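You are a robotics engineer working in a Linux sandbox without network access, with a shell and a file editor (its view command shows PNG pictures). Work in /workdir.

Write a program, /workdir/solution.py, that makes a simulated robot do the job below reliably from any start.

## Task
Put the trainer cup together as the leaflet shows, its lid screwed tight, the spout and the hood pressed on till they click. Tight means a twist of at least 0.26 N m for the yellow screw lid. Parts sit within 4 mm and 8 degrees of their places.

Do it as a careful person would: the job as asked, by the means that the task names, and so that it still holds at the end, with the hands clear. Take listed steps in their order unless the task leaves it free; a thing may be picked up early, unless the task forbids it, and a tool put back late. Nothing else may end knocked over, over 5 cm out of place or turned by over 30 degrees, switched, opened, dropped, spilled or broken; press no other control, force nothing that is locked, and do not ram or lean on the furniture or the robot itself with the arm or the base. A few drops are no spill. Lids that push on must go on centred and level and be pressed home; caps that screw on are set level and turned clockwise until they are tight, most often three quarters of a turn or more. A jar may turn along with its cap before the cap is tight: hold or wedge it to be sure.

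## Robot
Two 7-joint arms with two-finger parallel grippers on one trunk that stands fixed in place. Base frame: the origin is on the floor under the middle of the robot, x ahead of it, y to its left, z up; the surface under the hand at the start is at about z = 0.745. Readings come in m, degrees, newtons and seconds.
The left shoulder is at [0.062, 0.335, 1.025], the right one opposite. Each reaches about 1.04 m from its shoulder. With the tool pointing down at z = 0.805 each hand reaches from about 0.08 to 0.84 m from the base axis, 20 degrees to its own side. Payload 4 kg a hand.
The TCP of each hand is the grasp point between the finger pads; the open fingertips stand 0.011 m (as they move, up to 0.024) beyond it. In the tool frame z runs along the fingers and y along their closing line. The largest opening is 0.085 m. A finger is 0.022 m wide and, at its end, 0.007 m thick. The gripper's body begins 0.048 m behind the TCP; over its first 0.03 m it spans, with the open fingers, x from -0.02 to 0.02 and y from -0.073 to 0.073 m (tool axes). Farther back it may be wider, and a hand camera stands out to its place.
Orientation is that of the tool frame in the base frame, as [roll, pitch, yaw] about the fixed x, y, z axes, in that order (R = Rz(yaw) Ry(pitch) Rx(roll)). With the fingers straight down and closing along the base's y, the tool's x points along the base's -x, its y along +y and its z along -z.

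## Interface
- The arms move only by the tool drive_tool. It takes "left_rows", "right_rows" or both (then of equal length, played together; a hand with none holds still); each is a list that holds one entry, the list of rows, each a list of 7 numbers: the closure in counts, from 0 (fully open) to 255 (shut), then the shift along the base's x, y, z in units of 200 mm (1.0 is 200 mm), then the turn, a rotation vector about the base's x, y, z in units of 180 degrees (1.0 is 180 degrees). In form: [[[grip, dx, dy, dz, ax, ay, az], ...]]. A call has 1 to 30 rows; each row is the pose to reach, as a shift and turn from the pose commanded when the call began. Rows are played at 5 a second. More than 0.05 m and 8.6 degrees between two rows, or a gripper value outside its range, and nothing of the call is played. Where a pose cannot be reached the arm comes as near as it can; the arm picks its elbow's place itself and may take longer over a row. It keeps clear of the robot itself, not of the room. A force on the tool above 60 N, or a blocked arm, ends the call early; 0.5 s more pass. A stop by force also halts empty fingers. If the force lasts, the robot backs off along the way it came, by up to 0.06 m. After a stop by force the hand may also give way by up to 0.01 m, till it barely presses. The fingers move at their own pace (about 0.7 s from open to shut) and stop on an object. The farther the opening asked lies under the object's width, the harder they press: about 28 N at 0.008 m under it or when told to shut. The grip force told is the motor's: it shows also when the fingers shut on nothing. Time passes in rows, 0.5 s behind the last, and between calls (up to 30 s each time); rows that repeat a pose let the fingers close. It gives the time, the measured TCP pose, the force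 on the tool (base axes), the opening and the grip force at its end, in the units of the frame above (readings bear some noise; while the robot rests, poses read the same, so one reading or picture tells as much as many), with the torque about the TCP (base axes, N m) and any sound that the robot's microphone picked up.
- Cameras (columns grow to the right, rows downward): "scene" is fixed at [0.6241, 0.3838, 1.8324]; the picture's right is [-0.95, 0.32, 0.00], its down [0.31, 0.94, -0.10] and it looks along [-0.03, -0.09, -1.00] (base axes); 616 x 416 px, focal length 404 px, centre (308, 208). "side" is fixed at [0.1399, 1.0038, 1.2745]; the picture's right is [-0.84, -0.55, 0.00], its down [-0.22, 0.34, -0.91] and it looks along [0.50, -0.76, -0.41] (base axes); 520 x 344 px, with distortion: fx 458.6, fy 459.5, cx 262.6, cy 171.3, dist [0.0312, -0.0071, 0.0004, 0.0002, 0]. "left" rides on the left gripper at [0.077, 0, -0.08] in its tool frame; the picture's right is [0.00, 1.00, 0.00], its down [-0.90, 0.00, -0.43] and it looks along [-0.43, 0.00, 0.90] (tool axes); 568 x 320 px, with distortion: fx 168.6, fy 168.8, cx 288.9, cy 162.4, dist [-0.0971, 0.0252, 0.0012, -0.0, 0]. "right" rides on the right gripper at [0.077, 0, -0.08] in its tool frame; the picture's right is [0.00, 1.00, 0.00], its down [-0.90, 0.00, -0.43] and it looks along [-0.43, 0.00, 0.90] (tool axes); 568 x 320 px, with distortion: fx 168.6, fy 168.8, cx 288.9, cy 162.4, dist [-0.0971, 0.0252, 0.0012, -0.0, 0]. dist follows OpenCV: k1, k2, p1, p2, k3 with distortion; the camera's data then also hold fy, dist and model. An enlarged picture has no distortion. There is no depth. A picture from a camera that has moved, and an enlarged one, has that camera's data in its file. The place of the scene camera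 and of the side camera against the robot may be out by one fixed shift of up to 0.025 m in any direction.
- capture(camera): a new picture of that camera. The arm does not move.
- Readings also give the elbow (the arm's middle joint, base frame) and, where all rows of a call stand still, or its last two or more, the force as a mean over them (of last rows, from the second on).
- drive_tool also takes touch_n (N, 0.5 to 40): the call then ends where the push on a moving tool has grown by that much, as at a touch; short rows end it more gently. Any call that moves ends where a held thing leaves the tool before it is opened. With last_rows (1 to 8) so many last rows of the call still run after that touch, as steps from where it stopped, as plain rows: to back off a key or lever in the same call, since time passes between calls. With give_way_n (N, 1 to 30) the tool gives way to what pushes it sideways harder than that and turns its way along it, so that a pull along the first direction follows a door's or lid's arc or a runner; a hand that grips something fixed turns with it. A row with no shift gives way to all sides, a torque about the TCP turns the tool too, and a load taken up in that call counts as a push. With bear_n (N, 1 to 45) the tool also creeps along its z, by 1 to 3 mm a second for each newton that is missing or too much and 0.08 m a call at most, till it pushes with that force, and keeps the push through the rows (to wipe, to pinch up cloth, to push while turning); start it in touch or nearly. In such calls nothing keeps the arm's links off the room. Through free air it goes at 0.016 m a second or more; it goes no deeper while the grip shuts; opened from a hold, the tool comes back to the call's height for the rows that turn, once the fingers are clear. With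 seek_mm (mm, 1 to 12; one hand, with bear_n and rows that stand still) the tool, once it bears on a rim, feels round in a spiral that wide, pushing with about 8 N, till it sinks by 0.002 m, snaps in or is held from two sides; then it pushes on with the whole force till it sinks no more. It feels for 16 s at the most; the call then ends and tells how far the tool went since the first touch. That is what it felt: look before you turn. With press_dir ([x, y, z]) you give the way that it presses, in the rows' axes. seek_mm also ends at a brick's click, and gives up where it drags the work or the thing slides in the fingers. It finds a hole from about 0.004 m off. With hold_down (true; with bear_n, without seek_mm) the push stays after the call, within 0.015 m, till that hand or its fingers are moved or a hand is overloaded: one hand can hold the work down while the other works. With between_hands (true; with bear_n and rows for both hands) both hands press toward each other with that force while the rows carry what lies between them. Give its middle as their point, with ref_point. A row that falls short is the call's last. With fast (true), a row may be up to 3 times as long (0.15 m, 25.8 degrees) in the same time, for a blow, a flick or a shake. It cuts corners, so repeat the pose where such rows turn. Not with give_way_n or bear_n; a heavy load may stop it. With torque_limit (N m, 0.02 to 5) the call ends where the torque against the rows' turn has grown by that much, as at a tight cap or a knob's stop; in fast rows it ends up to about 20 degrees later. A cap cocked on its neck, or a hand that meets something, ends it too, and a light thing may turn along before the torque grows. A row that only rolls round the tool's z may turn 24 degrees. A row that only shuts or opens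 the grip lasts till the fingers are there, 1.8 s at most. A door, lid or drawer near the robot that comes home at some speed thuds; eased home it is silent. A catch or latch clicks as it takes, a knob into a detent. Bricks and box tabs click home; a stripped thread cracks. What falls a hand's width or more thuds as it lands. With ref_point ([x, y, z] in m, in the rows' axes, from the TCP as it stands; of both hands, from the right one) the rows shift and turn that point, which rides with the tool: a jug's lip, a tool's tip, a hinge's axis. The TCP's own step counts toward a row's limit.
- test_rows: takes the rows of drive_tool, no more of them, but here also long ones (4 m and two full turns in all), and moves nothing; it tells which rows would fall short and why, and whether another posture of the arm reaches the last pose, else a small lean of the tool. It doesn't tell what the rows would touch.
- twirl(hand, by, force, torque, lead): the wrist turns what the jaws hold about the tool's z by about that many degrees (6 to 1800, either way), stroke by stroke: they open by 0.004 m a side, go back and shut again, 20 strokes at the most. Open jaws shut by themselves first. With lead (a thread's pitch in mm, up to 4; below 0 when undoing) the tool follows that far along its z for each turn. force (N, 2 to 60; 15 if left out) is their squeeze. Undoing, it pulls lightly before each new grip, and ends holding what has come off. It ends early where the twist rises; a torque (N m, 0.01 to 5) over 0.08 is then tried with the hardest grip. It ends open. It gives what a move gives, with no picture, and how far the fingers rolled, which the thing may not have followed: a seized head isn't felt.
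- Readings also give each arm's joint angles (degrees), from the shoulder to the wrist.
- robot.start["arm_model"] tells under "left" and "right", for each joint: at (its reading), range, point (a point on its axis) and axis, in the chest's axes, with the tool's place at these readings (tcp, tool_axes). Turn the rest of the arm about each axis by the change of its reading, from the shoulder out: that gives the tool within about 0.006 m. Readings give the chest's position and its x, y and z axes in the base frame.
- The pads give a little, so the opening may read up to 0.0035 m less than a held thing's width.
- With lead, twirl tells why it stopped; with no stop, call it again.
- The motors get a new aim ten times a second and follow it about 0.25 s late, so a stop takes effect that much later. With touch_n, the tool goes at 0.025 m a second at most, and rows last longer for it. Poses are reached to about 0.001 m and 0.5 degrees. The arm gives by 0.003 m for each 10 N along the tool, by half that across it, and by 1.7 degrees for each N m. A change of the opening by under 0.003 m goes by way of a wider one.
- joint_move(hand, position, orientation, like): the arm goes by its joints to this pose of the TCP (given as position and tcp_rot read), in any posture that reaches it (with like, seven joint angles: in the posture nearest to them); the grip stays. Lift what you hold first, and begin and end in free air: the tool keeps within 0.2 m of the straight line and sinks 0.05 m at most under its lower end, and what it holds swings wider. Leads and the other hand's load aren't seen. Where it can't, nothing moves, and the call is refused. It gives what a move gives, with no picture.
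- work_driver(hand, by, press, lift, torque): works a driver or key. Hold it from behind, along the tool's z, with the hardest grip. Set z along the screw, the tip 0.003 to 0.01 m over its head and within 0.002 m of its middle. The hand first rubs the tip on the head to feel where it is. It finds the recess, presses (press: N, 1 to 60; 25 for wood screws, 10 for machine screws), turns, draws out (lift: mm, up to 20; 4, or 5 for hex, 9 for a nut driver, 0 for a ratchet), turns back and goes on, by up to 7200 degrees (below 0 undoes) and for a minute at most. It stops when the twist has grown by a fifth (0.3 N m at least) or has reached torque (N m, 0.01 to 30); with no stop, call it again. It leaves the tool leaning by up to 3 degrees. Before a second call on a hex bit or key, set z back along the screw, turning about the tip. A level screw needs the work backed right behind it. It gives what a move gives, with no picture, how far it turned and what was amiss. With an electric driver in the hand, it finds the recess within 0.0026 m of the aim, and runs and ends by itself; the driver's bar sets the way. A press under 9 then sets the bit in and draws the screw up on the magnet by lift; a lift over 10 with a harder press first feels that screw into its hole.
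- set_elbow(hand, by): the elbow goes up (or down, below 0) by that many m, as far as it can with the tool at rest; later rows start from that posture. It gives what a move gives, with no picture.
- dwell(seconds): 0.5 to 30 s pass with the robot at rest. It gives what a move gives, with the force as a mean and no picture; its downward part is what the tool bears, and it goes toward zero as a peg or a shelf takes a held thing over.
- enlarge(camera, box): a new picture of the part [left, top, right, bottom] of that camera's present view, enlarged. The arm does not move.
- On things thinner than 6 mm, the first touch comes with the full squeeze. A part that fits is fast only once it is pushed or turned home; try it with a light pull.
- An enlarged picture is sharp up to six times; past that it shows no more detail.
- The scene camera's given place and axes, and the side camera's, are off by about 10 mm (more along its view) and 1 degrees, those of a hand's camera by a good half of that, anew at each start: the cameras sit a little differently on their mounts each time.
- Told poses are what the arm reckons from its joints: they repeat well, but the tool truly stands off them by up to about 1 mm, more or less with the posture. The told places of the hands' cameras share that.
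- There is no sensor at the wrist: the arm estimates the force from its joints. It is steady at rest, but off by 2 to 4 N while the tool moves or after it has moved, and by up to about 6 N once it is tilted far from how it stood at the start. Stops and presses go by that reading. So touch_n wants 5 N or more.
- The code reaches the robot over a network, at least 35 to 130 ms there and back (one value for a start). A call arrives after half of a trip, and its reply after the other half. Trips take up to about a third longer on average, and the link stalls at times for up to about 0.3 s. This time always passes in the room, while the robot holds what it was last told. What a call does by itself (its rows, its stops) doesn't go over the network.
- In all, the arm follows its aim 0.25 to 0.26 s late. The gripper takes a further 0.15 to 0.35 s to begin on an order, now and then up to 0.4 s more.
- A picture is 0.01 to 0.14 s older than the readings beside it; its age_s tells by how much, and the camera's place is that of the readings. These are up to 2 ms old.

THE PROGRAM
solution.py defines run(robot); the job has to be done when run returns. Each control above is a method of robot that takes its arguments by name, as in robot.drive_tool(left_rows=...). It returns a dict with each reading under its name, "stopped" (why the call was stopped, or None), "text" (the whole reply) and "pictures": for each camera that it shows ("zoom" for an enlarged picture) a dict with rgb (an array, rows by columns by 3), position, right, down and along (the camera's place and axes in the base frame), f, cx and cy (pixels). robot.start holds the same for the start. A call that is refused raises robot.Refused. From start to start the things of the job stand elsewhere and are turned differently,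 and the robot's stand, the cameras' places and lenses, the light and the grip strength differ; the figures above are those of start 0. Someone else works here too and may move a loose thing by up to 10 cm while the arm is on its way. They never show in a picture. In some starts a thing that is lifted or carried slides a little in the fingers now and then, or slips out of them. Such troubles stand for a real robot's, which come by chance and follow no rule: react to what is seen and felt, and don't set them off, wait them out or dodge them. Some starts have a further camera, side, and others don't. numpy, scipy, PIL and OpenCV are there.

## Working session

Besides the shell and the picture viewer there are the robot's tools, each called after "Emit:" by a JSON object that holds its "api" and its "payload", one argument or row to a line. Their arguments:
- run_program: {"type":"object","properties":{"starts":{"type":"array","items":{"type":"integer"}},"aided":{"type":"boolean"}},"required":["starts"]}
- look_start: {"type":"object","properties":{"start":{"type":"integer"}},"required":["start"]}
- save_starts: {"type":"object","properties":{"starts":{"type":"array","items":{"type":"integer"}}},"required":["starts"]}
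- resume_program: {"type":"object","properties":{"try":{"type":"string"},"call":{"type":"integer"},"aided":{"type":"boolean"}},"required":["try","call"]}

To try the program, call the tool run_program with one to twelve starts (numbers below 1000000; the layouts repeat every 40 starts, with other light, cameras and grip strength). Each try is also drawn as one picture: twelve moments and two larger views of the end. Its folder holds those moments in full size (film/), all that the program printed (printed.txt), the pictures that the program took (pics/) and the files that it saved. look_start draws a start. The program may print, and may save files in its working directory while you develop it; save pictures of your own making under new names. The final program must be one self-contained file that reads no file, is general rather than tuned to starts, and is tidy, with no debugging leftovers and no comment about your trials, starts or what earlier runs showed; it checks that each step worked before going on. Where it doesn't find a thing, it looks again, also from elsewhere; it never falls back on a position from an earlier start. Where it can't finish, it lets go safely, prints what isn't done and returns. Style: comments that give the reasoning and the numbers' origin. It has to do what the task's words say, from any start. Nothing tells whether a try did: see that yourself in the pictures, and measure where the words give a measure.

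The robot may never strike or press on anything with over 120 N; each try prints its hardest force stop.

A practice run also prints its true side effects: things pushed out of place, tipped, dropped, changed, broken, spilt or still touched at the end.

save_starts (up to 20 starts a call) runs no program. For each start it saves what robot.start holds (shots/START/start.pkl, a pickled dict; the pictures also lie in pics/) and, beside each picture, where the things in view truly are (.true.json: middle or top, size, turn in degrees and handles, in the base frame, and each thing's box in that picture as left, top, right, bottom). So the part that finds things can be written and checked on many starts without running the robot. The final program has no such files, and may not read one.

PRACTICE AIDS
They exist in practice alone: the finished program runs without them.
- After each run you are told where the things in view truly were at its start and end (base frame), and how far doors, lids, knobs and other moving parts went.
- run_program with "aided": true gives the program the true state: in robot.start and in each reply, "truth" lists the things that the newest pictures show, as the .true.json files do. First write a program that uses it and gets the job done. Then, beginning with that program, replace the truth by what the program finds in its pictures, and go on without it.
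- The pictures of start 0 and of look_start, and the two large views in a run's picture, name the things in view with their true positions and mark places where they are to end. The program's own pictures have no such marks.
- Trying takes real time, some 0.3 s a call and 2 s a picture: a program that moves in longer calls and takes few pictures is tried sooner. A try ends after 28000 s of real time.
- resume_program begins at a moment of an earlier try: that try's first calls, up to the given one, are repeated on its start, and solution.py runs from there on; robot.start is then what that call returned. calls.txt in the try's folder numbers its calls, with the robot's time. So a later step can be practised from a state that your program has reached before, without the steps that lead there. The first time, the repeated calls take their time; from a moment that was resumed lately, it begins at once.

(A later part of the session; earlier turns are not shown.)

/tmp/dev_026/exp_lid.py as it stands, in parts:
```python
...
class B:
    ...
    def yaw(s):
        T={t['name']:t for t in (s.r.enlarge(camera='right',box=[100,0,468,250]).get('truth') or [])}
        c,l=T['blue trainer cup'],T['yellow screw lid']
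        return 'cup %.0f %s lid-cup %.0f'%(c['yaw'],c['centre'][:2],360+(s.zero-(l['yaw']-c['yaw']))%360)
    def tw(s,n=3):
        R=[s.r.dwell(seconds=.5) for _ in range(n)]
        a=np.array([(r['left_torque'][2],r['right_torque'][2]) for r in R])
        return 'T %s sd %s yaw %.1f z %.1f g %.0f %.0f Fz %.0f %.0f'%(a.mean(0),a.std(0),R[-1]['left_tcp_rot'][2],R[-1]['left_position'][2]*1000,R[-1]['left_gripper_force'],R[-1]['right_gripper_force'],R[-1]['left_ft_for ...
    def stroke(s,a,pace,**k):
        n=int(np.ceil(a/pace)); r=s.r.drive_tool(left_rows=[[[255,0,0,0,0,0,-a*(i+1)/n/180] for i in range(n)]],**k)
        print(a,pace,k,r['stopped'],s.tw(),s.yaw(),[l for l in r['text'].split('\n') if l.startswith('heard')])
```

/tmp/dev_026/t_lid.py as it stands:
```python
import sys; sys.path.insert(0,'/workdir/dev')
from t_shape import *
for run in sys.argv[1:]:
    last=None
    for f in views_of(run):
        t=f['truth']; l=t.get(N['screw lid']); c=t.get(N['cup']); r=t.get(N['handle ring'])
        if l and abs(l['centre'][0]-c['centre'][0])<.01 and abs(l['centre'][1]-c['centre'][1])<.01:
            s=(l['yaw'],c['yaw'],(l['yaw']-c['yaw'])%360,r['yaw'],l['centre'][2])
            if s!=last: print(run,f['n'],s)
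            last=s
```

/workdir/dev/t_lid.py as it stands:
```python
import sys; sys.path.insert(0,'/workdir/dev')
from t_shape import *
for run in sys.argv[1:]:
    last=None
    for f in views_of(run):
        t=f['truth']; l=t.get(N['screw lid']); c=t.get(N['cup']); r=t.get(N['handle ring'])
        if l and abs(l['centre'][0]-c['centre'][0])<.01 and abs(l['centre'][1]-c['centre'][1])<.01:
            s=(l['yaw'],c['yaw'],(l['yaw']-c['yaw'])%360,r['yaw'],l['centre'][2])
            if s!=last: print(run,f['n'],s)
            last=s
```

Emit:
{"api": "run_program", "payload": {
  "starts": [91,92,93,94,95,96,97,98,99,100,101,102],
  "aided": true
}}

```text
start 91: the program ran to its end; ended at 463 s after 297 calls; force stops 0; side effects: none; picture: runs/027_start91/film.png
truly, at the start (base frame, m): blue trainer cup middle [0.67, 0.336, 0.799], turned -121.0 degrees; orange handle ring middle [0.508, 0.639, 0.775], turned 21.0 degrees; green fruit basket middle [0.66, 0.586, 0.78], turned 81.0 degrees; white inner straw middle [0.642, 0.532, 0.813], turned 87.0 degrees; pink seal ring middle [0.599, 0.242, 0.751], turned 34.0 degrees; yellow screw lid middle [0.509, 0.289, 0.767], turned 57.0 degrees; teal spout middle [0.459, 0.052, 0.763], turned 178.0 degrees; purple hood middle [0.644, -0.017, 0.768], turned 114.0 degrees; white tray middle [0.611, 0.115, 0.751], turned -90.0 degrees
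truly, at the end (base frame, m): blue trainer cup middle [0.281, 0.211, 0.799], turned -2.0 degrees; orange handle ring middle [0.281, 0.211, 0.809], turned -1.0 degrees; green fruit basket middle [0.281, 0.211, 0.83], turned 47.0 degrees; white inner straw middle [0.281, 0.21, 0.817], turned 67.0 degrees; pink seal ring middle [0.281, 0.21, 0.862], turned 120.0 degrees; yellow screw lid middle [0.281, 0.211, 0.862], turned -127.0 degrees; teal spout middle [0.281, 0.211, 0.89], turned -149.0 degrees; purple hood middle [0.281, 0.211, 0.895], turned 145.0 degrees; cream tray middle [0.599, 0.578, 0.764], turned -93.0 degrees; trainer cup leaflet middle [0.846, 0.3, 0.878], turned -91.0 degrees; white tray middle [0.611, 0.115, 0.751], turned -90.0 degrees
The trainer cup is together.
real 1086 cpu 19

start 92: the program ran to its end; ended at 387 s after 260 calls; force stops 0; side effects: none; picture: runs/027_start92/film.png
truly, at the start (base frame, m): blue trainer cup middle [0.723, 0.432, 0.799], turned -135.0 degrees; orange handle ring middle [0.615, 0.513, 0.775], turned -75.0 degrees; green fruit basket middle [0.63, 0.65, 0.78], turned 30.0 degrees; white inner straw middle [0.716, 0.547, 0.813], turned 91.0 degrees; pink seal ring middle [0.694, 0.104, 0.755], turned -168.0 degrees; yellow screw lid middle [0.559, 0.327, 0.767], turned 120.0 degrees; teal spout middle [0.627, 0.111, 0.767], turned -148.0 degrees; purple hood middle [0.72, 0.314, 0.768], turned -153.0 degrees; cream tray middle [0.671, 0.592, 0.764], turned -89.0 degrees
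truly, at the end (base frame, m): blue trainer cup middle [0.364, 0.21, 0.799], turned 2.0 degrees; orange handle ring middle [0.365, 0.209, 0.809], turned 1.0 degrees; green fruit basket middle [0.364, 0.21, 0.83], turned 5.0 degrees; white inner straw middle [0.363, 0.21, 0.817], turned 63.0 degrees; pink seal ring middle [0.365, 0.21, 0.862], turned -101.0 degrees; yellow screw lid middle [0.364, 0.21, 0.862], turned -70.0 degrees; teal spout middle [0.364, 0.21, 0.89], turned -126.0 degrees; purple hood middle [0.364, 0.21, 0.895], turned -151.0 degrees; cream tray middle [0.671, 0.592, 0.764], turned -89.0 degrees; white tray middle [0.661, 0.165, 0.751], turned -90.0 degrees
The trainer cup is together.
real 965 cpu 19

start 93: the program ran to its end; ended at 480 s after 309 calls; force stops 0; side effects: none; picture: runs/027_start93/film.png
truly, at the start (base frame, m): blue trainer cup middle [0.558, 0.266, 0.799], turned -128.0 degrees; orange handle ring middle [0.471, 0.488, 0.775], turned 15.0 degrees; green fruit basket middle [0.452, 0.236, 0.777], turned -5.0 degrees; white inner straw middle [0.604, 0.434, 0.813], turned 99.0 degrees; pink seal ring middle [0.426, -0.061, 0.754], turned -35.0 degrees; yellow screw lid middle [0.505, -0.018, 0.771], turned 90.0 degrees; teal spout middle [0.645, 0.227, 0.763], turned -112.0 degrees; purple hood middle [0.536, -0.126, 0.768], turned 167.0 degrees; cream tray middle [0.553, 0.471, 0.764], turned -81.0 degrees; white tray middle [0.555, 0.027, 0.751], turned -90.0 degrees; trainer cup leaflet middle [0.792, 0.231, 0.878], turned -90.0 degrees
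truly, at the end (base frame, m): blue trainer cup middle [0.282, 0.212, 0.799], turned -13.0 degrees; orange handle ring middle [0.282, 0.211, 0.809], turned -12.0 degrees; green fruit basket middle [0.282, 0.212, 0.83], turned -1.0 degrees; white inner straw middle [0.282, 0.211, 0.817], turned 77.0 degrees; pink seal ring middle [0.282, 0.211, 0.862], turned -60.0 degrees; yellow screw lid middle [0.282, 0.212, 0.862], turned -74.0 degrees; teal spout middle [0.282, 0.212, 0.89], turned -111.0 degrees; purple hood middle [0.474, -0.112, 0.768], turned 166.0 degrees; white tray middle [0.555, 0.027, 0.751], turned -90.0 degrees; cream tray middle [0.553, 0.471, 0.764], turned -81.0 degrees
While putting on the hood: the left arm fell short.
While putting on the hood: the left arm fell short.
While putting on the hood: the left arm fell short.
While putting on the hood: the left arm fell short.
While putting on the hood: the left arm fell short.
Not done: putting on the hood
real 1119 cpu 22

start 94: the program ran to its end; ended at 444 s after 316 calls; force stops 0; side effects: none; picture: runs/027_start94/film.png
truly, at the start (base frame, m): blue trainer cup middle [0.698, 0.317, 0.799], turned 83.0 degrees; orange handle ring middle [0.598, 0.385, 0.775], turned -74.0 degrees; green fruit basket middle [0.682, 0.532, 0.78], turned 171.0 degrees; white inner straw middle [0.704, 0.473, 0.813], turned 104.0 degrees; pink seal ring middle [0.697, 0.199, 0.751], turned -88.0 degrees; yellow screw lid middle [0.63, 0.057, 0.771], turned 5.0 degrees; teal spout middle [0.643, -0.058, 0.763], turned -78.0 degrees; purple hood middle [0.515, 0.122, 0.768], turned -72.0 degrees; cream tray middle [0.65, 0.506, 0.764], turned -76.0 degrees; white tray middle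 [0.661, 0.065, 0.751], turned -90.0 degrees
truly, at the end (base frame, m): blue trainer cup middle [0.364, 0.21, 0.799], turned -15.0 degrees; orange handle ring middle [0.365, 0.209, 0.809], turned -18.0 degrees; green fruit basket middle [0.364, 0.209, 0.83], turned 175.0 degrees; white inner straw middle [0.364, 0.209, 0.817], turned 98.0 degrees; pink seal ring middle [0.365, 0.209, 0.862], turned -15.0 degrees; yellow screw lid middle [0.364, 0.21, 0.862], turned -177.0 degrees; teal spout middle [0.364, 0.21, 0.89], turned -45.0 degrees; purple hood middle [0.364, 0.21, 0.895], turned -47.0 degrees; cream tray middle [0.65, 0.506, 0.764], turned -76.0 degrees
The trainer cup is together.
real 1251 cpu 20

start 95: the program ran to its end; ended at 420 s after 285 calls; force stops 0; side effects: none; picture: runs/027_start95/film.png
truly, at the start (base frame, m): blue trainer cup middle [0.681, 0.392, 0.799], turned 160.0 degrees; orange handle ring middle [0.462, 0.573, 0.773], turned -111.0 degrees; green fruit basket middle [0.595, 0.609, 0.78], turned -32.0 degrees; white inner straw middle [0.656, 0.55, 0.813], turned 90.0 degrees; pink seal ring middle [0.547, 0.162, 0.755], turned -77.0 degrees; yellow screw lid middle [0.658, 0.025, 0.767], turned -36.0 degrees; teal spout middle [0.6, 0.239, 0.767], turned 82.0 degrees; purple hood middle [0.535, 0.412, 0.768], turned 61.0 degrees; cream tray middle [0.611, 0.595, 0.764], turned -90.0 degrees; white tray middle [0.611, 0.165, 0.751], turned -90.0 degrees
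truly, at the end (base frame, m): blue trainer cup middle [0.275, 0.212, 0.799], turned -8.0 degrees; orange handle ring middle [0.275, 0.211, 0.809], turned 174.0 degrees; green fruit basket middle [0.275, 0.21, 0.83], turned -64.0 degrees; white inner straw middle [0.274, 0.21, 0.817], turned 62.0 degrees; pink seal ring middle [0.274, 0.21, 0.862], turned 25.0 degrees; yellow screw lid middle [0.275, 0.212, 0.862], turned 155.0 degrees; teal spout middle [0.275, 0.212, 0.89], turned 93.0 degrees; purple hood middle [0.275, 0.212, 0.895], turned 52.0 degrees; cream tray middle [0.611, 0.595, 0.764], turned -90.0 degrees; white tray middle [0.611, 0.165, 0.751], turned -90.0 degrees; trainer cup leaflet middle [0.841, 0.344, 0.878], turned -92.0 degrees
While putting on the seal ring: the left hand was stopped in row 14 (left hand): the held thing left the tool; the commanded pose is now the measured one.
The trainer cup is together.
real 1020 cpu 21

start 96: the program ran to its end; ended at 465 s after 306 calls; force stops 0; side effects: none; picture: runs/027_start96/film.png
truly, at the start (base frame, m): blue trainer cup middle [0.576, 0.175, 0.799], turned -141.0 degrees; orange handle ring middle [0.451, 0.371, 0.775], turned 176.0 degrees; green fruit basket middle [0.567, 0.3, 0.777], turned -101.0 degrees; white inner straw middle [0.606, 0.4, 0.813], turned 90.0 degrees; pink seal ring middle [0.614, 0.05, 0.755], turned -29.0 degrees; yellow screw lid middle [0.523, -0.063, 0.771], turned 32.0 degrees; teal spout middle [0.416, 0.088, 0.763], turned -114.0 degrees; purple hood middle [0.452, 0.265, 0.768], turned -53.0 degrees; cream tray middle [0.561, 0.445, 0.764], turned -90.0 degrees; white tray middle [0.564, -0.001, 0.751], turned -91.0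 degrees
truly, at the end (base frame, m): blue trainer cup middle [0.279, 0.21, 0.799], turned -1.0 degrees; orange handle ring middle [0.279, 0.211, 0.809], turned 179.0 degrees; green fruit basket middle [0.28, 0.21, 0.83], turned -101.0 degrees; white inner straw middle [0.279, 0.21, 0.817], turned 69.0 degrees; pink seal ring middle [0.28, 0.21, 0.862], turned 66.0 degrees; yellow screw lid middle [0.279, 0.21, 0.862], turned -78.0 degrees; teal spout middle [0.279, 0.21, 0.89], turned -79.0 degrees; purple hood middle [0.279, 0.21, 0.895], turned -43.0 degrees; cream tray middle [0.561, 0.445, 0.764], turned -90.0 degrees; trainer cup leaflet middle [0.795, 0.212, 0.878], turned -90.0 degrees
The trainer cup is together.
real 1092 cpu 19

start 97: the program ran to its end; ended at 474 s after 312 calls; force stops 0; side effects: none; picture: runs/027_start97/film.png
truly, at the start (base frame, m): blue trainer cup middle [0.551, 0.255, 0.799], turned -80.0 degrees; orange handle ring middle [0.453, 0.48, 0.775], turned 65.0 degrees; green fruit basket middle [0.556, 0.588, 0.777], turned -65.0 degrees; white inner straw middle [0.606, 0.4, 0.813], turned 90.0 degrees; pink seal ring middle [0.417, -0.012, 0.751], turned 100.0 degrees; yellow screw lid middle [0.615, -0.028, 0.771], turned 134.0 degrees; teal spout middle [0.549, 0.152, 0.763], turned 139.0 degrees; purple hood middle [0.465, 0.272, 0.768], turned -64.0 degrees; white tray middle [0.561, 0.015, 0.751], turned -90.0 degrees; cream tray middle [0.561, 0.445, 0.764], turned -90.0 degrees
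truly, at the end (base frame, m): blue trainer cup middle [0.276, 0.211, 0.799], turned -13.0 degrees; orange handle ring middle [0.275, 0.211, 0.809], turned -12.0 degrees; green fruit basket middle [0.276, 0.211, 0.83], turned -106.0 degrees; white inner straw middle [0.275, 0.211, 0.817], turned 69.0 degrees; pink seal ring middle [0.276, 0.21, 0.862], turned 59.0 degrees; yellow screw lid middle [0.276, 0.211, 0.862], turned -37.0 degrees; teal spout middle [0.276, 0.211, 0.89], turned 158.0 degrees; purple hood middle [0.276, 0.211, 0.895], turned -54.0 degrees; cream tray middle [0.561, 0.445, 0.764], turned -90.0 degrees; trainer cup leaflet middle [0.794, 0.238, 0.878], turned -91.0 degrees
The trainer cup is together.
real 1260 cpu 18

start 98: the program ran to its end; ended at 401 s after 280 calls; force stops 0; side effects: none; picture: runs/027_start98/film.png
truly, at the start (base frame, m): blue trainer cup middle [0.576, 0.204, 0.799], turned 106.0 degrees; orange handle ring middle [0.452, 0.377, 0.775], turned 44.0 degrees; green fruit basket middle [0.5, 0.493, 0.78], turned -55.0 degrees; white inner straw middle [0.63, 0.436, 0.813], turned 88.0 degrees; pink seal ring middle [0.559, -0.104, 0.754], turned -27.0 degrees; yellow screw lid middle [0.682, -0.033, 0.771], turned -53.0 degrees; teal spout middle [0.583, 0.305, 0.763], turned -53.0 degrees; purple hood middle [0.536, 0.054, 0.772], turned -90.0 degrees; cream tray middle [0.586, 0.482, 0.764], turned -92.0 degrees; white tray middle [0.611, 0.015, 0.751], turned -90.0 degrees
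truly, at the end (base frame, m): blue trainer cup middle [0.332, 0.211, 0.799], turned 0.0 degrees; orange handle ring middle [0.331, 0.211, 0.809], turned 1.0 degrees; green fruit basket middle [0.332, 0.211, 0.83], turned -76.0 degrees; white inner straw middle [0.331, 0.211, 0.817], turned 77.0 degrees; pink seal ring middle [0.332, 0.21, 0.862], turned -39.0 degrees; yellow screw lid middle [0.332, 0.211, 0.862], turned 146.0 degrees; teal spout middle [0.332, 0.211, 0.89], turned -50.0 degrees; purple hood middle [0.332, 0.211, 0.895], turned -60.0 degrees; cream tray middle [0.586, 0.482, 0.764], turned -92.0 degrees; trainer cup leaflet middle [0.842, 0.239, 0.878], turned -90.0 degrees
The trainer cup is together.
real 1041 cpu 19

start 99: the program ran to its end; ended at 395 s after 259 calls; force stops 0; side effects: none; picture: runs/027_start99/film.png
truly, at the start (base frame, m): blue trainer cup middle [0.588, 0.296, 0.799], turned -52.0 degrees; orange handle ring middle [0.583, 0.525, 0.777], turned -63.0 degrees; green fruit basket middle [0.728, 0.497, 0.78], turned 7.0 degrees; white inner straw middle [0.679, 0.43, 0.813], turned 85.0 degrees; pink seal ring middle [0.518, 0.178, 0.751], turned -39.0 degrees; yellow screw lid middle [0.69, 0.213, 0.767], turned 23.0 degrees; teal spout middle [0.737, 0.309, 0.763], turned 133.0 degrees; purple hood middle [0.738, 0.039, 0.772], turned -22.0 degrees; white tray middle [0.661, 0.065, 0.751], turned -90.0 degrees; cream tray middle [0.638, 0.479, 0.764], turned -95.0 degrees
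truly, at the end (base frame, m): blue trainer cup middle [0.37, 0.211, 0.799], turned -4.0 degrees; orange handle ring middle [0.371, 0.21, 0.809], turned -4.0 degrees; green fruit basket middle [0.37, 0.211, 0.83], turned -9.0 degrees; white inner straw middle [0.37, 0.211, 0.817], turned 72.0 degrees; pink seal ring middle [0.37, 0.21, 0.862], turned -14.0 degrees; yellow screw lid middle [0.37, 0.211, 0.862], turned -159.0 degrees; teal spout middle [0.37, 0.211, 0.89], turned 135.0 degrees; purple hood middle [0.37, 0.211, 0.895], turned 2.0 degrees; cream tray middle [0.638, 0.479, 0.764], turned -95.0 degrees
The trainer cup is together.
real 971 cpu 18

start 100: the program ran to its end; ended at 388 s after 253 calls; force stops 0; side effects: none; picture: runs/027_start100/film.png
truly, at the start (base frame, m): blue trainer cup middle [0.619, 0.345, 0.799], turned 91.0 degrees; orange handle ring middle [0.474, 0.475, 0.773], turned -10.0 degrees; green fruit basket middle [0.645, 0.661, 0.78], turned 111.0 degrees; white inner straw middle [0.597, 0.57, 0.813], turned 72.0 degrees; pink seal ring middle [0.59, 0.108, 0.755], turned 152.0 degrees; yellow screw lid middle [0.499, 0.388, 0.767], turned 89.0 degrees; teal spout middle [0.519, 0.15, 0.767], turned -174.0 degrees; purple hood middle [0.592, 0.027, 0.768], turned 111.0 degrees; white tray middle [0.611, 0.165, 0.751], turned -90.0 degrees
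truly, at the end (base frame, m): blue trainer cup middle [0.284, 0.211, 0.799], turned -3.0 degrees; orange handle ring middle [0.283, 0.211, 0.809], turned -2.0 degrees; green fruit basket middle [0.285, 0.212, 0.83], turned 77.0 degrees; white inner straw middle [0.285, 0.212, 0.817], turned 47.0 degrees; pink seal ring middle [0.285, 0.211, 0.862], turned -138.0 degrees; yellow screw lid middle [0.284, 0.211, 0.862], turned -109.0 degrees; teal spout middle [0.284, 0.211, 0.89], turned -153.0 degrees; purple hood middle [0.284, 0.211, 0.895], turned 141.0 degrees; cream tray middle [0.567, 0.627, 0.764], turned -108.0 degrees; white tray middle [0.611, 0.165, 0.751], turned -90.0 degrees; trainer cup leaflet middle [0.835, 0.357, 0.878], turned -90.0 degrees
The trainer cup is together.
real 929 cpu 18

start 101: the program ran to its end; ended at 418 s after 266 calls; force stops 0; side effects: none; picture: runs/027_start101/film.png
truly, at the start (base frame, m): blue trainer cup middle [0.741, 0.236, 0.799], turned 125.0 degrees; orange handle ring middle [0.785, 0.582, 0.773], turned 95.0 degrees; green fruit basket middle [0.568, 0.339, 0.777], turned -32.0 degrees; white inner straw middle [0.706, 0.45, 0.813], turned 90.0 degrees; pink seal ring middle [0.641, 0.208, 0.751], turned 90.0 degrees; yellow screw lid middle [0.595, 0.063, 0.771], turned 103.0 degrees; teal spout middle [0.47, -0.016, 0.763], turned 0.0 degrees; purple hood middle [0.73, 0.123, 0.772], turned 15.0 degrees; cream tray middle [0.661, 0.495, 0.764], turned -90.0 degrees; white tray middle [0.661, 0.065, 0.751], turned -90.0 degrees
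truly, at the end (base frame, m): blue trainer cup middle [0.357, 0.211, 0.799], turned 0.0 degrees; orange handle ring middle [0.357, 0.212, 0.809], turned -180.0 degrees; green fruit basket middle [0.357, 0.211, 0.83], turned -33.0 degrees; white inner straw middle [0.357, 0.211, 0.817], turned 78.0 degrees; pink seal ring middle [0.356, 0.212, 0.862], turned 151.0 degrees; yellow screw lid middle [0.357, 0.211, 0.862], turned -61.0 degrees; teal spout middle [0.357, 0.211, 0.89], turned 41.0 degrees; purple hood middle [0.357, 0.211, 0.895], turned 32.0 degrees; cream tray middle [0.661, 0.495, 0.764], turned -90.0 degrees
The trainer cup is together.
real 1009 cpu 18

start 102: the program ran to its end; ended at 445 s after 274 calls; force stops 0; side effects: none; picture: runs/027_start102/film.png
truly, at the start (base frame, m): blue trainer cup middle [0.692, 0.269, 0.799], turned -99.0 degrees; orange handle ring middle [0.584, 0.528, 0.775], turned 76.0 degrees; green fruit basket middle [0.559, 0.248, 0.777], turned 76.0 degrees; white inner straw middle [0.712, 0.409, 0.813], turned 93.0 degrees; pink seal ring middle [0.527, 0.142, 0.751], turned 105.0 degrees; yellow screw lid middle [0.682, -0.055, 0.771], turned -111.0 degrees; teal spout middle [0.766, 0.193, 0.763], turned -178.0 degrees; purple hood middle [0.697, 0.164, 0.768], turned 136.0 degrees; cream tray middle [0.665, 0.451, 0.764], turned -87.0 degrees
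truly, at the end (base frame, m): blue trainer cup middle [0.361, 0.21, 0.799], turned -7.0 degrees; orange handle ring middle [0.36, 0.21, 0.809], turned -8.0 degrees; green fruit basket middle [0.36, 0.21, 0.83], turned 78.0 degrees; white inner straw middle [0.36, 0.21, 0.817], turned 79.0 degrees; pink seal ring middle [0.36, 0.21, 0.862], turned 118.0 degrees; yellow screw lid middle [0.361, 0.21, 0.862], turned 83.0 degrees; teal spout middle [0.361, 0.21, 0.89], turned -164.0 degrees; purple hood middle [0.361, 0.21, 0.895], turned 152.0 degrees; cream tray middle [0.665, 0.451, 0.764], turned -87.0 degrees
The trainer cup is together.
real 1102 cpu 19
```

```bash
cd /workdir; grep -v "cam \[" runs/027_start93/trace.txt | cut -c1-330 | awk '/> join hood/{p=1} p' | head -40
```

```text
 400.6 #259  > join hood
 400.6 #259   > pick hood
 400.6 #259    > plan_grip hood
 400.6 #259    < plan_grip [ 537. -129.  780.] b-44 t0
 405.5 #260    . drive l 19  [ 536.2 -128.5  869.8] o68.0 g0 F [0.8 0.2 1.1] q [ 37  59 -21  46  18  78  -8]  
 405.5 #261    locate hood True [ 536.5 -127.5  745. ] lean 0 err[ 0.6 -1.5  0. ] tilt 0.0/0
 405.5 #262    FIT 48 ho1.00
 405.5 #262          hood [ 536.3 -127.2  743.6] lean 0.1 err[ 0.3 -1.2 -1.4] tilt 0.1/0 
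 405.5 #262    > plan_grip hood
 405.5 #262    < plan_grip [ 536. -127.  781.] b-44 t0
 406.9 #263    . drive l 3  [ 537.2 -126.   821.3] o68.0 g0 F [ 1.3 -0.6  0. ] q [ 36  62 -20  48  19  72  -8]  
 408.5 #264    . drive l 10 {'touch_n': 6} [ 537.1 -125.9  800.6] o68.0 g0 F [0.2 0.2 1.6] q [ 36  63 -20  50  19  70  -8]  ['left hand out of reach, approached as far as the arm can: row 5 (row 5: the arm would meet the other arm; short by 0.005 m and 0.0 degrees)']
 408.5 #264    > close_on hood
 408.5 #265     FIT 49 ho0.00
 408.5 #265           hood [ 536.3 -127.2  747. ] lean 0.1 err[ 62.3 -15.2   2. ] tilt 0.1/0 
 408.5 #265    < close_on False
 409.8 #266    . drive l 3  [ 537.  -126.6  861.2] o68.0 g0 F [ 1.1  0.7 -0.8] q [ 37  60 -20  46  18  77  -8]  
 409.8 #266   !  pick Trouble('the left arm fell short')
 409.8 #266  !  join Trouble('the left arm fell short')
 409.8 #266  > recover
 409.8 #266   > withdraw
 410.9 #267    . drive l 3  [ 536.7 -125.8  881.7] o68.0 g0 F [ 0.9  0.2 -1.4] q [ 37  59 -20  44  17  80  -7]  
 412.1 #268    . drive l 4  [ 530.2 -119.3  937. ] o68.0 g0 F [ 0.1  0.7 -0.4] q [ 37  55 -20  41  17  86  -6]  ['left hand out of reach, approached as far as the arm can: row 2 (row 2: the arm would meet the other arm; short by 0.024 m and 0.0 degrees)']
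 415.0 #269    . joint l 0  [ 479.6  400.5 1039.7] o68.0 g0 F [ 1.4 -0.2 -0.7] q [-10  17  -1  88   0  75   0]  
 415.0 #269   > find_cup
 417.8 #270    . drive l 11  [ 357.4  239.3 1044.3] o68.0 g0 F [1.5 0.7 1.4] q [  5  -4 -13 111   2  65 -19]  
 417.8 #273    FIT 50 sp0.89 ri0.88
 417.8 #273          cup [282.8 210.5 745. ] lean 0.0 err[ 0.8 -1.5  0. ] tilt 0.0/0 yaw -12.4/-13.0 
 417.8 #273    FIT 51 sp0.89 ri0.86
 417.8 #273          cup [282.8 210.5 745. ] lean 0.0 err[ 0.8 -1.5  0. ] tilt 0.0/0 yaw -12.3/-13.0 
 417.8 #273    FIT 52 sp0.89 ri0.88
 417.8 #273          cup [282.8 210.5 745. ] lean 0.0 err[ 0.8 -1.5  0. ] tilt 0.0/0 yaw -12.4/-13.0 
 417.8 #273    FIT 53 sp0.89 ri0.85
 417.8 #273          cup [282.8 210.5 745. ] lean 0.0 err[ 0.8 -1.5  0. ] tilt 0.0/0 yaw -12.3/-13.0 
 417.8 #273    FIT 54 sp0.89 ri0.88
 417.8 #273          cup [282.8 210.5 745. ] lean 0.0 err[ 0.8 -1.5  0. ] tilt 0.0/0 yaw -12.4/-13.0 
 417.8 #273    FIT 55 sp0.78 ri0.23
 417.8 #273          cup [282.5 210.4 745. ] lean 0.0 err[ 0.5 -1.6  0. ] tilt 0.0/0 yaw 10.7/-13.0 
 417.8 #273    FIT 56 sp0.81 ri0.02
 417.8 #273          cup [282.4 210.5 745. ] lean 0.0 err[ 0.4 -1.5  0. ] tilt 0.0/0 yaw -62.8/-13.0 
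```

```bash
cd /workdir && grep -v "cam \[" runs/027_start95/trace.txt | cut -c1-230 | awk '/> join seal/{p=1} p' | head -64 | tail -52; python3 dev/t_lid.py $(ls runs | grep ^027); python3 dev/t_slide.py $(ls runs | grep ^027)
```

```text
 171.9 #113    . drive l 3  [546.1 163.1 790.9] o61.6 g0 F [-0.9 -0.2  0.6] q [ 12  45 -11  92  12  44  -9]  
 173.4 #114    . drive l 5 {'touch_n': 6} [545.7 162.5 777. ] o61.3 g0 F [-0.8 -0.4 -0.5] q [ 12  46 -11  92  12  42  -9]  
 173.4 #114    > close_on seal ring
 173.4 #115     FIT 28 ri0.86
 173.4 #115           seal ring [547.7 162.1 749.3] lean 1.3 err[0.6 0.1 0.3] tilt 1.3/0 
 175.4 #116     . drive l 2  [545.8 162.6 777.2] o46.7 g28 F [-0.5  0.3 -1.4] q [ 12  46 -11  92  12  42  -9]  
 176.3 #117     . drive l 2  [545.7 162.8 797.3] o46.7 g29 F [-1.2  1.3  0.1] q [ 12  44 -11  92  12  45  -9]  
 176.3 #117    < close_on True
 176.3 #117   > offer seal ring [0. 0. 0.]
 179.7 #118    . drive l 15  [272.4 209.7 931. ] o35.9 g0 F [-0.9  0.6 -1.4] q [ 16   2 -13 129   1  50 -30] stopped in row 14 (left hand): the held thing left the tool; the commanded pose is now the 
 179.7 #118   !  offer Trouble('the left hand was stopped in row 14 (left hand): the held thing left the tool; the commanded pose is now the measured one')
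 179.7 #118  !  join Trouble('the left hand was stopped in row 14 (left hand): the held thing left the tool; the commanded pose is now the measured one')
 179.7 #118  > recover
 179.7 #118   > withdraw
 181.3 #119    . drive l 3  [272.3 210.  951.3] o38.1 g0 F [-1.4 -0.7  0.4] q [ 16   0 -13 126   0  55 -29]  
 182.3 #120    . drive l 2  [ 272.5  209.5 1039.5] o38.1 g0 F [-2.4 -1.3 -1.3] q [ 15  -7 -12 114  -1  74 -27]  
 184.5 #121    . joint l 0  [ 480.   400.3 1039.3] o38.1 g0 F [ 0.8  1.8 -0.1] q [-9 17  1 88  0 76  0]  
 184.5 #121   > find_cup
 187.2 #122    . drive l 11  [ 350.5  239.4 1044.8] o38.1 g0 F [-0.1  0.1 -2.3] q [  7  -5 -12 112   2  65 -20]  
 187.2 #125    FIT 29 ri0.70 ri0.27
 187.2 #125          cup [273.7 206.3 745. ] lean 0.0 err[-1.3 -4.7  0. ] tilt 0.0/0 yaw 2.6/-1.0 
 187.2 #125    FIT 30 ri0.70 ri0.28
 187.2 #125          cup [273.7 206.3 745. ] lean 0.0 err[-1.3 -4.7  0. ] tilt 0.0/0 yaw 2.8/-1.0 
 187.2 #125    FIT 31 ri0.70 ri0.28
 187.2 #125          cup [273.7 206.3 745. ] lean 0.0 err[-1.3 -4.7  0. ] tilt 0.0/0 yaw 2.6/-1.0 
 187.2 #125    FIT 32 ri0.76 ri0.18
 187.2 #125          cup [273.2 205.8 745. ] lean 0.0 err[-1.8 -5.2  0. ] tilt 0.0/0 yaw 37.2/-1.0 
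 187.2 #125    FIT 33 ri0.70 ri0.27
 187.2 #125          cup [273.7 206.4 745. ] lean 0.0 err[-1.3 -4.6  0. ] tilt 0.0/0 yaw 2.3/-1.0 
 187.2 #125    FIT 34 ri0.71 ri0.18
 187.2 #125          cup [273.3 205.8 745. ] lean 0.0 err[-1.7 -5.2  0. ] tilt 0.0/0 yaw 36.8/-1.0 
 187.2 #125    FIT 35 ri0.79 ri0.08
 187.2 #125          cup [273.8 206.5 745. ] lean 0.0 err[-1.2 -4.5  0. ] tilt 0.0/0 yaw -29.1/-1.0 
 187.2 #125    FIT 36 ri0.76 ri0.19
 187.2 #125          cup [273.2 205.9 745. ] lean 0.0 err[-1.8 -5.1  0. ] tilt 0.0/0 yaw 43.3/-1.0 
 187.2 #125    FIT 37 ri0.82 ri0.04
 187.2 #125          cup [274.4 206.6 745. ] lean 0.0 err[-0.6 -4.4  0. ] tilt 0.0/0 yaw -73.2/-1.0 
 187.2 #125    FIT 38 ri0.76 ri0.17
 187.2 #125          cup [273.4 205.4 745. ] lean 0.0 err[-1.6 -5.6  0. ] tilt 0.0/0 yaw 63.6/-1.0 
 187.2 #125    FIT 39 ri0.79 ri0.02
 187.2 #125          cup [274.6 206.5 745. ] lean 0.0 err[-0.4 -4.5  0. ] tilt 0.0/0 yaw -82.3/-1.0 
 187.2 #125    FIT 40 ri0.76 ri0.16
 187.2 #125          cup [273.4 205.4 745. ] lean 0.0 err[-1.6 -5.6  0. ] tilt 0.0/0 yaw 64.5/-1.0 
 191.5 #126    . drive l 13  [ 323.3  273.7 1044.8] o38.1 g0 F [-0.9  1.5 -1.4] q [  2  -5 -17 112   7  72 -81]  
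 191.5 #129    FIT 41 ri0.78 ri0.30
 191.5 #129          cup [273.5 203.5 745. ] lean 0.0 err[-1.5 -7.5  0. ] tilt 0.0/0 yaw 7.1/-1.0 
 191.5 #129    FIT 42 ri0.78 ri0.30
 191.5 #129          cup [273.5 203.5 745. ] lean 0.0 err[-1.5 -7.5  0. ] tilt 0.0/0 yaw 7.1/-1.0 
 191.5 #129    FIT 43 ri0.78 ri0.30
 191.5 #129          cup [273.5 203.5 745. ] lean 0.0 err[-1.5 -7.5  0. ] tilt 0.0/0 yaw 7.0/-1.0 
 191.5 #129    FIT 44 ri0.78 ri0.29
 191.5 #129          cup [273.5 203.5 745. ] lean 0.0 err[-1.5 -7.5  0. ] tilt 0.0/0 yaw 7.3/-1.0 
027_start100 140 (82.0, -1.0, 83.0, -1.0, 0.923)
027_start100 143 (82.0, -1.0, 83.0, -1.0, 0.912)
027_start100 149 (82.0, -1.0, 83.0, -1.0, 0.868)
027_start100 204 (-108.0, -2.0, 254.0, -2.0, 0.862)
027_start100 226 (-109.0, -3.0, 254.0, -2.0, 0.862)
027_start101 142 (130.0, 0.0, 130.0, 180.0, 0.925)
027_start101 145 (130.0, 0.0, 130.0, 180.0, 0.911)
027_start101 146 (130.0, 0.0, 130.0, 180.0, 0.912)
027_start101 151 (130.0, 0.0, 130.0, -180.0, 0.868)
027_start101 212 (-61.0, 0.0, 299.0, -180.0, 0.862)
027_start102 147 (-79.0, -1.0, 282.0, -1.0, 0.925)
027_start102 150 (-78.0, -1.0, 283.0, -1.0, 0.911)
027_start102 156 (-79.0, -1.0, 282.0, -1.0, 0.868)
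027_start102 223 (83.0, -8.0, 91.0, -9.0, 0.862)
027_start102 247 (83.0, -7.0, 90.0, -8.0, 0.862)
027_start91 155 (63.0, -1.0, 64.0, 0.0, 0.924)
027_start91 158 (63.0, -1.0, 64.0, 0.0, 0.912)
027_start91 164 (63.0, -1.0, 64.0, 0.0, 0.868)
027_start91 243 (-127.0, -1.0, 234.0, 0.0, 0.862)
027_start91 270 (-127.0, -2.0, 235.0, -1.0, 0.862)
027_start92 140 (122.0, 3.0, 119.0, 3.0, 0.924)
027_start92 143 (122.0, 3.0, 119.0, 3.0, 0.911)
027_start92 149 (122.0, 3.0, 119.0, 3.0, 0.868)
027_start92 210 (-70.0, 1.0, 289.0, 1.0, 0.862)
027_start92 233 (-70.0, 2.0, 288.0, 1.0, 0.862)
027_start93 151 (128.0, -2.0, 130.0, -2.0, 0.925)
027_start93 154 (128.0, -2.0, 130.0, -2.0, 0.912)
027_start93 160 (128.0, -2.0, 130.0, -2.0, 0.868)
027_start93 233 (-73.0, -12.0, 299.0, -12.0, 0.862)
027_start93 258 (-74.0, -13.0, 299.0, -12.0, 0.862)
027_start94 141 (31.0, 0.0, 31.0, -3.0, 0.925)
027_start94 144 (31.0, 0.0, 31.0, -3.0, 0.912)
027_start94 150 (31.0, 0.0, 31.0, -3.0, 0.868)
027_start94 265 (-177.0, -15.0, 198.0, -18.0, 0.862)
027_start95 164 (-9.0, -1.0, 352.0, -180.0, 0.923)
027_start95 165 (-9.0, -1.0, 352.0, -180.0, 0.924)
027_start95 167 (-9.0, -1.0, 352.0, -180.0, 0.911)
027_start95 173 (-10.0, -1.0, 351.0, -180.0, 0.868)
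027_start95 234 (155.0, -8.0, 163.0, 174.0, 0.862)
027_start96 164 (111.0, -1.0, 112.0, 179.0, 0.925)
027_start96 167 (111.0, -1.0, 112.0, 179.0, 0.912)
027_start96 173 (111.0, -1.0, 112.0, 179.0, 0.868)
027_start96 252 (-78.0, -1.0, 283.0, 179.0, 0.862)
027_start97 140 (168.0, 0.0, 168.0, 1.0, 0.924)
027_start97 143 (168.0, 0.0, 168.0, 1.0, 0.912)
027_start97 149 (168.0, 0.0, 168.0, 1.0, 0.868)
027_start97 258 (-37.0, -13.0, 336.0, -12.0, 0.862)
027_start98 148 (-23.0, 0.0, 337.0, 1.0, 0.924)
027_start98 151 (-23.0, 0.0, 337.0, 1.0, 0.911)
027_start98 152 (-23.0, 0.0, 337.0, 1.0, 0.912)
027_start98 157 (-23.0, 0.0, 337.0, 1.0, 0.868)
027_start98 230 (146.0, 0.0, 146.0, 1.0, 0.862)
027_start99 139 (34.0, -2.0, 36.0, -2.0, 0.925)
027_start99 142 (34.0, -2.0, 36.0, -2.0, 0.912)
027_start99 148 (34.0, -2.0, 36.0, -2.0, 0.868)
027_start99 209 (-159.0, -4.0, 205.0, -4.0, 0.862)
027_start100
027_start101
027_start102
    spout  #238(-3 0 t0/10) #241(-3 0 t1/11)
027_start91
    seal ring  #135(1 -1 t6/3) #138(0 -1 t1/1)
027_start92
027_start93
    handle ring  #65(0 6 t3/0) #68(0 5 t0/1)
    spout  #248(3 -1 t0/0) #251(3 -2 t1/1)
027_start94
    fruit basket  #80(-1 -5 t1/0) #83(-1 -5 t1/0)
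027_start95
    fruit basket  #80(-1 -7 t1/0) #83(-1 -7 t0/0)
027_start96
027_start97
    seal ring  #121(0 -3 t6/3) #124(1 -2 t1/3)
027_start98
027_start99
```

```bash
cd /workdir && grep -v "cam \[" runs/027_start95/trace.txt | cut -c1-200 | awk '/< find_cup/{p=1} p' | head -16; grep "drive r\|joint r" runs/027_start93/trace.txt | cut -c1-150 | tail -8; for r in 91 95 96 100 94; do echo $r $(grep "< twist" runs/027_start$r/trace.txt | awk '{printf "%s ", $5}' | sed 's/np.float64(\([-0-9.]\{4,6\}\)[0-9e-]*)/\1/g') $(grep "bear_n': 7" runs/027_start$r/trace.txt | tail -1 | grep -o " g[0-9]* "); done
```

```text
 191.5 #129   < find_cup True
 191.5 #129  > join seal ring
 191.5 #129   > sits seal ring
 194.6 #130    . drive l 7  [272.9 203.  928. ] o38.1 g0 F [-0.6  1.5  0.3] q [  8   3 -24 129   2  49 -93]  
 196.5 #131    . drive r 7  [288.4 100.  826.6] o68.3 g0 F [1.4 0.5 3.2] q [  8  72 -22 128  73 -64  23]  
 196.5 #133    FIT 53 ri0.87 ri1.00 cu0.80 0.2s
 196.5 #133          seal ring [276.4 204.3 860.6] lean 11.0 err[ 0.4 -0.6  0.5] tilt 11.0/11 
 196.5 #133          cup [275.2 209.6 745. ] lean 0.0 err[ 0.2 -1.4  0. ] tilt 0.0/0 yaw -0.6/-1.0 
 196.5 #133   < sits np.False_
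 196.5 #133   > pick seal ring
 196.5 #133    > plan_grip seal ring
 196.5 #133    < plan_grip [276. 210. 888.] b-81 t11
 201.8 #134    . drive l 22  [277.  209.6 979.3] o62.1 g0 F [ 1.1 -0.5 -2.1] q [ 18  -6   2 127 -12  57  72]  
 201.8 #135    locate cup False [275.2 209.6 745. ] lean 0 err[ 0.2 -1.4  0. ] tilt 0.0/0 yaw -0.6/-1.0
 201.8 #136    FIT 54 ri0.97
 201.8 #136          seal ring [276.  204.6 860.6] lean 12.5 err[ 0.  -0.1  0.4] tilt 12.5/11 
 259.8 #168   . drive r 10 {'touch_n': 8} [281.5 204.6 809.3] o68.0 g0 F [ 0.9  2.5 -2.4] q [ 23  78 -30 124  44 -69  35]  
 261.7 #169   . drive r 2  [281.7 204.4 809.4] o57.8 g28 F [ 1.6  2.6 -2.5] q [ 22  78 -30 124  44 -69  35]  
 360.9 #227   . drive r 2  [281.8 204.3 808.8] o68.0 g0 F [ 2.5  1.9 -3.3] q [ 22  78 -30 124  45 -69  35]  
 363.1 #228   . drive r 8  [279.9 105.7 826.1] o68.0 g0 F [ 2.  -0.4 -2.8] q [ 11  77 -24 136  56 -74  40]  
 389.8 #246    . drive r 7  [273.8 124.2 825.8] o68.0 g0 F [ 2.9  1.5 -2.4] q [ 19  85 -31 141  37 -90  52]  
 400.6 #257    . drive r 6  [273.6 125.3 826. ] o68.0 g0 F [ 1.3  1.3 -1.5] q [ 19  85 -31 141  37 -91  52]  
 472.3 #308   . drive r 13  [400.2 -49.9 999.6] o68.0 g0 F [ 1.3  2.4 -4.5] q [-23  41 -25 126 101 -65 -18]  
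 479.6 #309   . joint r 0  [ 320.1 -350.2 1000.2] o68.0 g0 F [ 0.1  1.1 -0.9] q [ -4  -3   1 119   0  64  34]  
91 0.175 0.2220 0.127 0.191 0.3359 0.41 0.4509 0.2410 0.547 0.6839 g23
95 -0.186 -0.187 -0.182 -0.114 -0.018 0.2199 0.1580 g29
96 -0.121 -0.235 -0.188 -0.215 0.062 0.098 -0.05 0.043 0.095 0.271 g21
100 0.071 0.023 0.0210 0.089 0.336 0.6100 g20
94 0.0309 0.023 0.1300 0.149 0.1289 0.266 0.399 0.309 0.1689 0.413 0.2410 0.1999 0.1689 -0.112 0.3909 0.4860 g28
```

View /workdir/runs/027_start93/film.png

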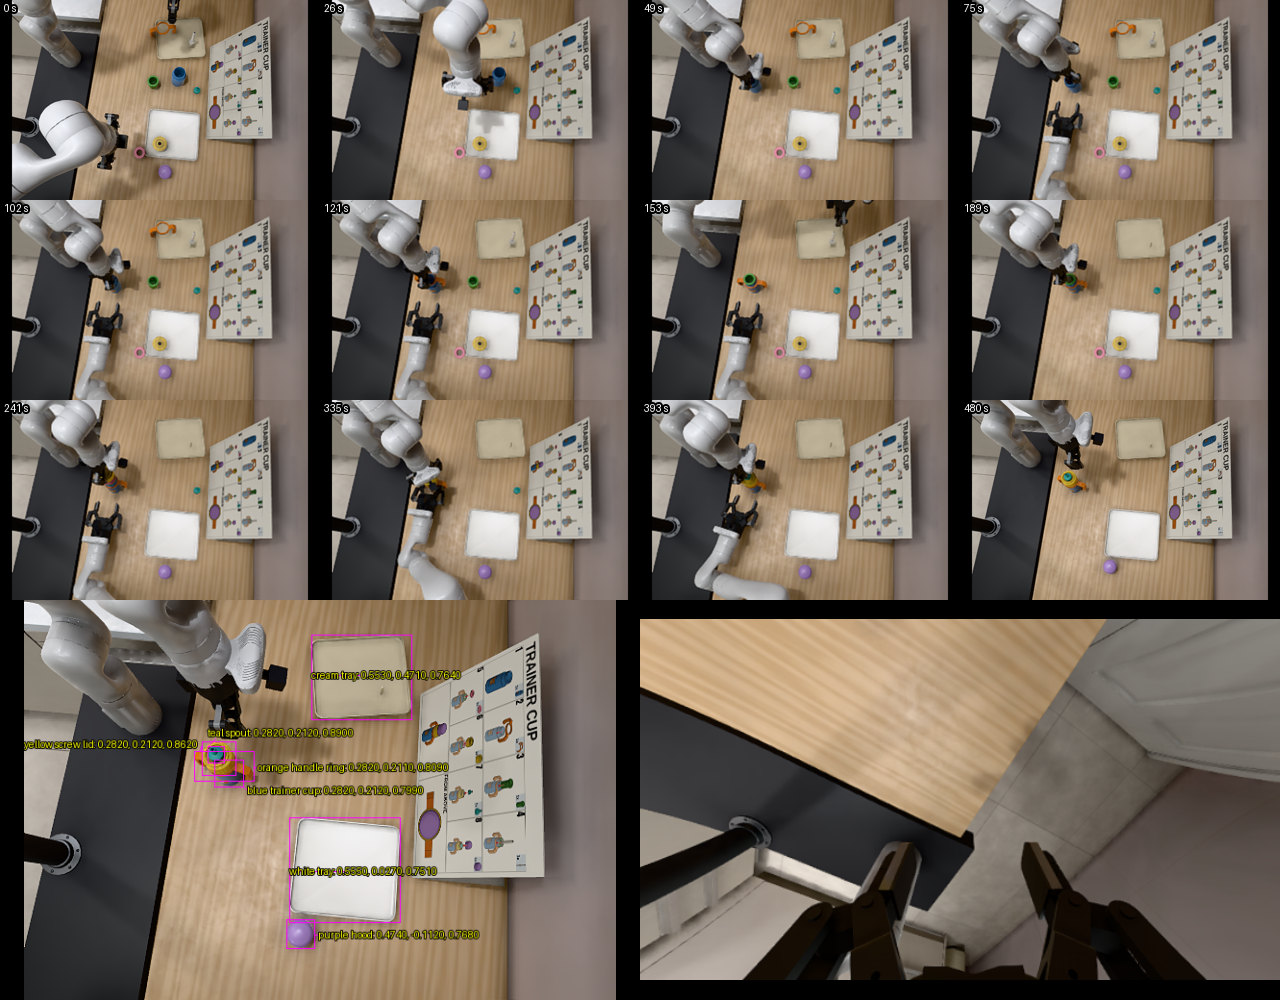

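```bash
cd /workdir && cat dev/exp_lid.py; grep -n "tighten\|twirl\|bear_n': 7" runs/027_start100/trace.txt runs/027_start96/trace.txt | cut -c1-260
```

```text
import numpy as np, time
np.set_printoptions(precision=2,suppress=True)
class B:
    def __init__(s,robot,zero): s.r=robot; s.zero=zero
    def yaw(s):
        T={t['name']:t for t in (s.r.enlarge(camera='right',box=[100,0,468,250]).get('truth') or [])}
        c,l=T['blue trainer cup'],T['yellow screw lid']
        return 'cup %.0f %s lid-cup %.0f'%(c['yaw'],c['centre'][:2],360+(s.zero-(l['yaw']-c['yaw']))%360)
    def tw(s,n=3):
        R=[s.r.dwell(seconds=.5) for _ in range(n)]
        a=np.array([(r['left_torque'][2],r['right_torque'][2]) for r in R])
        return 'T %s sd %s yaw %.1f z %.1f g %.0f %.0f Fz %.0f %.0f'%(a.mean(0),a.std(0),R[-1]['left_tcp_rot'][2],R[-1]['left_position'][2]*1000,R[-1]['left_gripper_force'],R[-1]['right_gripper_force'],R[-1]['left_ft_force'][2],R[-1]['right_ft_force'][2])
    def stroke(s,a,pace,**k):
        n=int(np.ceil(a/pace)); r=s.r.drive_tool(left_rows=[[[255,0,0,0,0,0,-a*(i+1)/n/180] for i in range(n)]],**k)
        print(a,pace,k,r['stopped'],s.tw(),s.yaw(),[l for l in r['text'].split('\n') if l.startswith('heard')])
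runs/027_start100/trace.txt:340: 270.4 #160   . twirl l 0  [285.5 212.5 875.5] o72.5 g0 F [-1.1 -0.9  1.6] q [  3  11 -26 134   6  36  -5]  ['fingers rolled: 525.0', 'strokes: 4']
runs/027_start100/trace.txt:341: 270.4 #160   > tighten
runs/027_start100/trace.txt:345: 278.8 #167    . drive l 1 {'bear_n': 7} [285.5 212.2 875.5] o58.1 g19 F [-0.3  0.4  1.4] q [  3  11 -27 134   7  36   0]  
runs/027_start100/trace.txt:348: 285.1 #173    . drive l 1 {'bear_n': 7} [285.7 212.1 875.3] o58.1 g20 F [-0.6  0.9  7.9] q [  2  12 -28 134   8  36   4]  
runs/027_start100/trace.txt:351: 291.3 #179    . drive l 1 {'bear_n': 7} [285.6 212.1 875.3] o58.1 g20 F [-2.3 -3.2  7. ] q [  1  12 -29 134   8  36   8]  
runs/027_start100/trace.txt:354: 297.6 #185    . drive l 1 {'bear_n': 7} [285.9 212.2 875.2] o58.1 g20 F [-1.2 -1.6  7.1] q [  0  12 -30 134   8  36  13]  
runs/027_start100/trace.txt:357: 303.9 #191    . drive l 1 {'bear_n': 7} [285.9 211.9 875.2] o58.1 g20 F [-1.  -3.6  6.1] q [ -1  12 -31 134   9  36  16]  
runs/027_start100/trace.txt:360: 309.4 #196   < tighten True
runs/027_start96/trace.txt:390: 302.2 #184   . twirl l 0  [279.7 210.8 875.7] o73.3 g0 F [ 0.7  0.2 -0.1] q [  4  10 -25 135   6  35  -4]  ['fingers rolled: 525.0', 'strokes: 4']
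runs/027_start96/trace.txt:391: 302.2 #184   > tighten
runs/027_start96/trace.txt:395: 310.5 #191    . drive l 1 {'bear_n': 7} [279.9 210.5 875.6] o58.9 g21 F [-0.9  0.4  5.8] q [  4  11 -26 135   6  35   0]  
runs/027_start96/trace.txt:398: 316.6 #197    . drive l 1 {'bear_n': 7} [280.  210.5 875.4] o58.9 g20 F [-2.  -0.2  9.2] q [  3  11 -27 135   7  35   5]  
runs/027_start96/trace.txt:401: 322.8 #203    . drive l 1 {'bear_n': 7} [280.2 211.1 875. ] o58.9 g21 F [-1.5 -0.9  7.4] q [  2  11 -28 135   7  35  10]  
runs/027_start96/trace.txt:404: 328.9 #209    . drive l 1 {'bear_n': 7} [280.2 210.9 874.8] o58.9 g20 F [-1.1 -0.2  4.6] q [  1  11 -29 135   7  35  14]  
runs/027_start96/trace.txt:407: 335.1 #215    . drive l 1 {'bear_n': 7} [280.7 210.2 874.5] o58.9 g20 F [-0.7 -0.8  4.9] q [  0  12 -30 134   8  36  18]  
runs/027_start96/trace.txt:410: 341.2 #221    . drive l 1 {'bear_n': 7} [280.7 210.4 873.7] o58.3 g20 F [ 0.2 -2.4  5. ] q [  0  12 -31 135   8  35  22]  
runs/027_start96/trace.txt:413: 347.5 #227    . drive l 1 {'bear_n': 7} [280.4 210.9 873. ] o58.0 g19 F [ 0.3 -0.8  5.8] q [ -1  12 -32 134   9  36  27]  
runs/027_start96/trace.txt:416: 353.8 #233    . drive l 1 {'bear_n': 7} [281.  209.8 872.5] o58.3 g20 F [-0.5 -1.1  6.4] q [ -2  13 -33 134  10  36  31]  
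runs/027_start96/trace.txt:419: 360.0 #239    . drive l 1 {'bear_n': 7} [280.7 210.8 872.2] o58.9 g21 F [-1.2 -1.6  5.1] q [ -3  13 -34 134  10  36  35]  
runs/027_start96/trace.txt:422: 365.4 #244   < tighten True
```

```bash
cd /workdir && cat > solution.py <<'E'
import sys; sys.path.insert(0,'/workdir/dev')
from exp_lid import *
def run(robot):
    b=B(robot,112)
    print('start',b.tw(8),b.yaw())
    def grip(c):
        robot.drive_tool(left_rows=[[[c,0,0,0,0,0,0]]*2])
    def released():
        a=b.tw(8); grip(40); print('held',a,'\nfree',b.tw(8),b.yaw())
    released()
    robot.drive_tool(left_rows=[[[40,0,0,.004/.2,0,0,20/180]]]); grip(255)
    for i in range(3): b.stroke(5,5)
    released(); grip(255)
    for i in range(3): b.stroke(5,5,bear_n=3.5)
    released()
    robot.drive_tool(left_rows=[[[40,0,0,.002/.2,0,0,20/180]]]); grip(255)
    b.stroke(20,1.5)
    released(); grip(255)
    b.stroke(24,8)
    released()
E
sed -n 240,248p runs/027_start96/calls.txt | cut -c1-100
```

```text
240 361.1 s dwell
241 362.1 s dwell
242 363.2 s dwell
243 364.3 s dwell
244 365.4 s dwell
245 367.2 s drive_tool
246 368.5 s drive_tool
247 370.5 s drive_tool
248 371.7 s drive_tool
```

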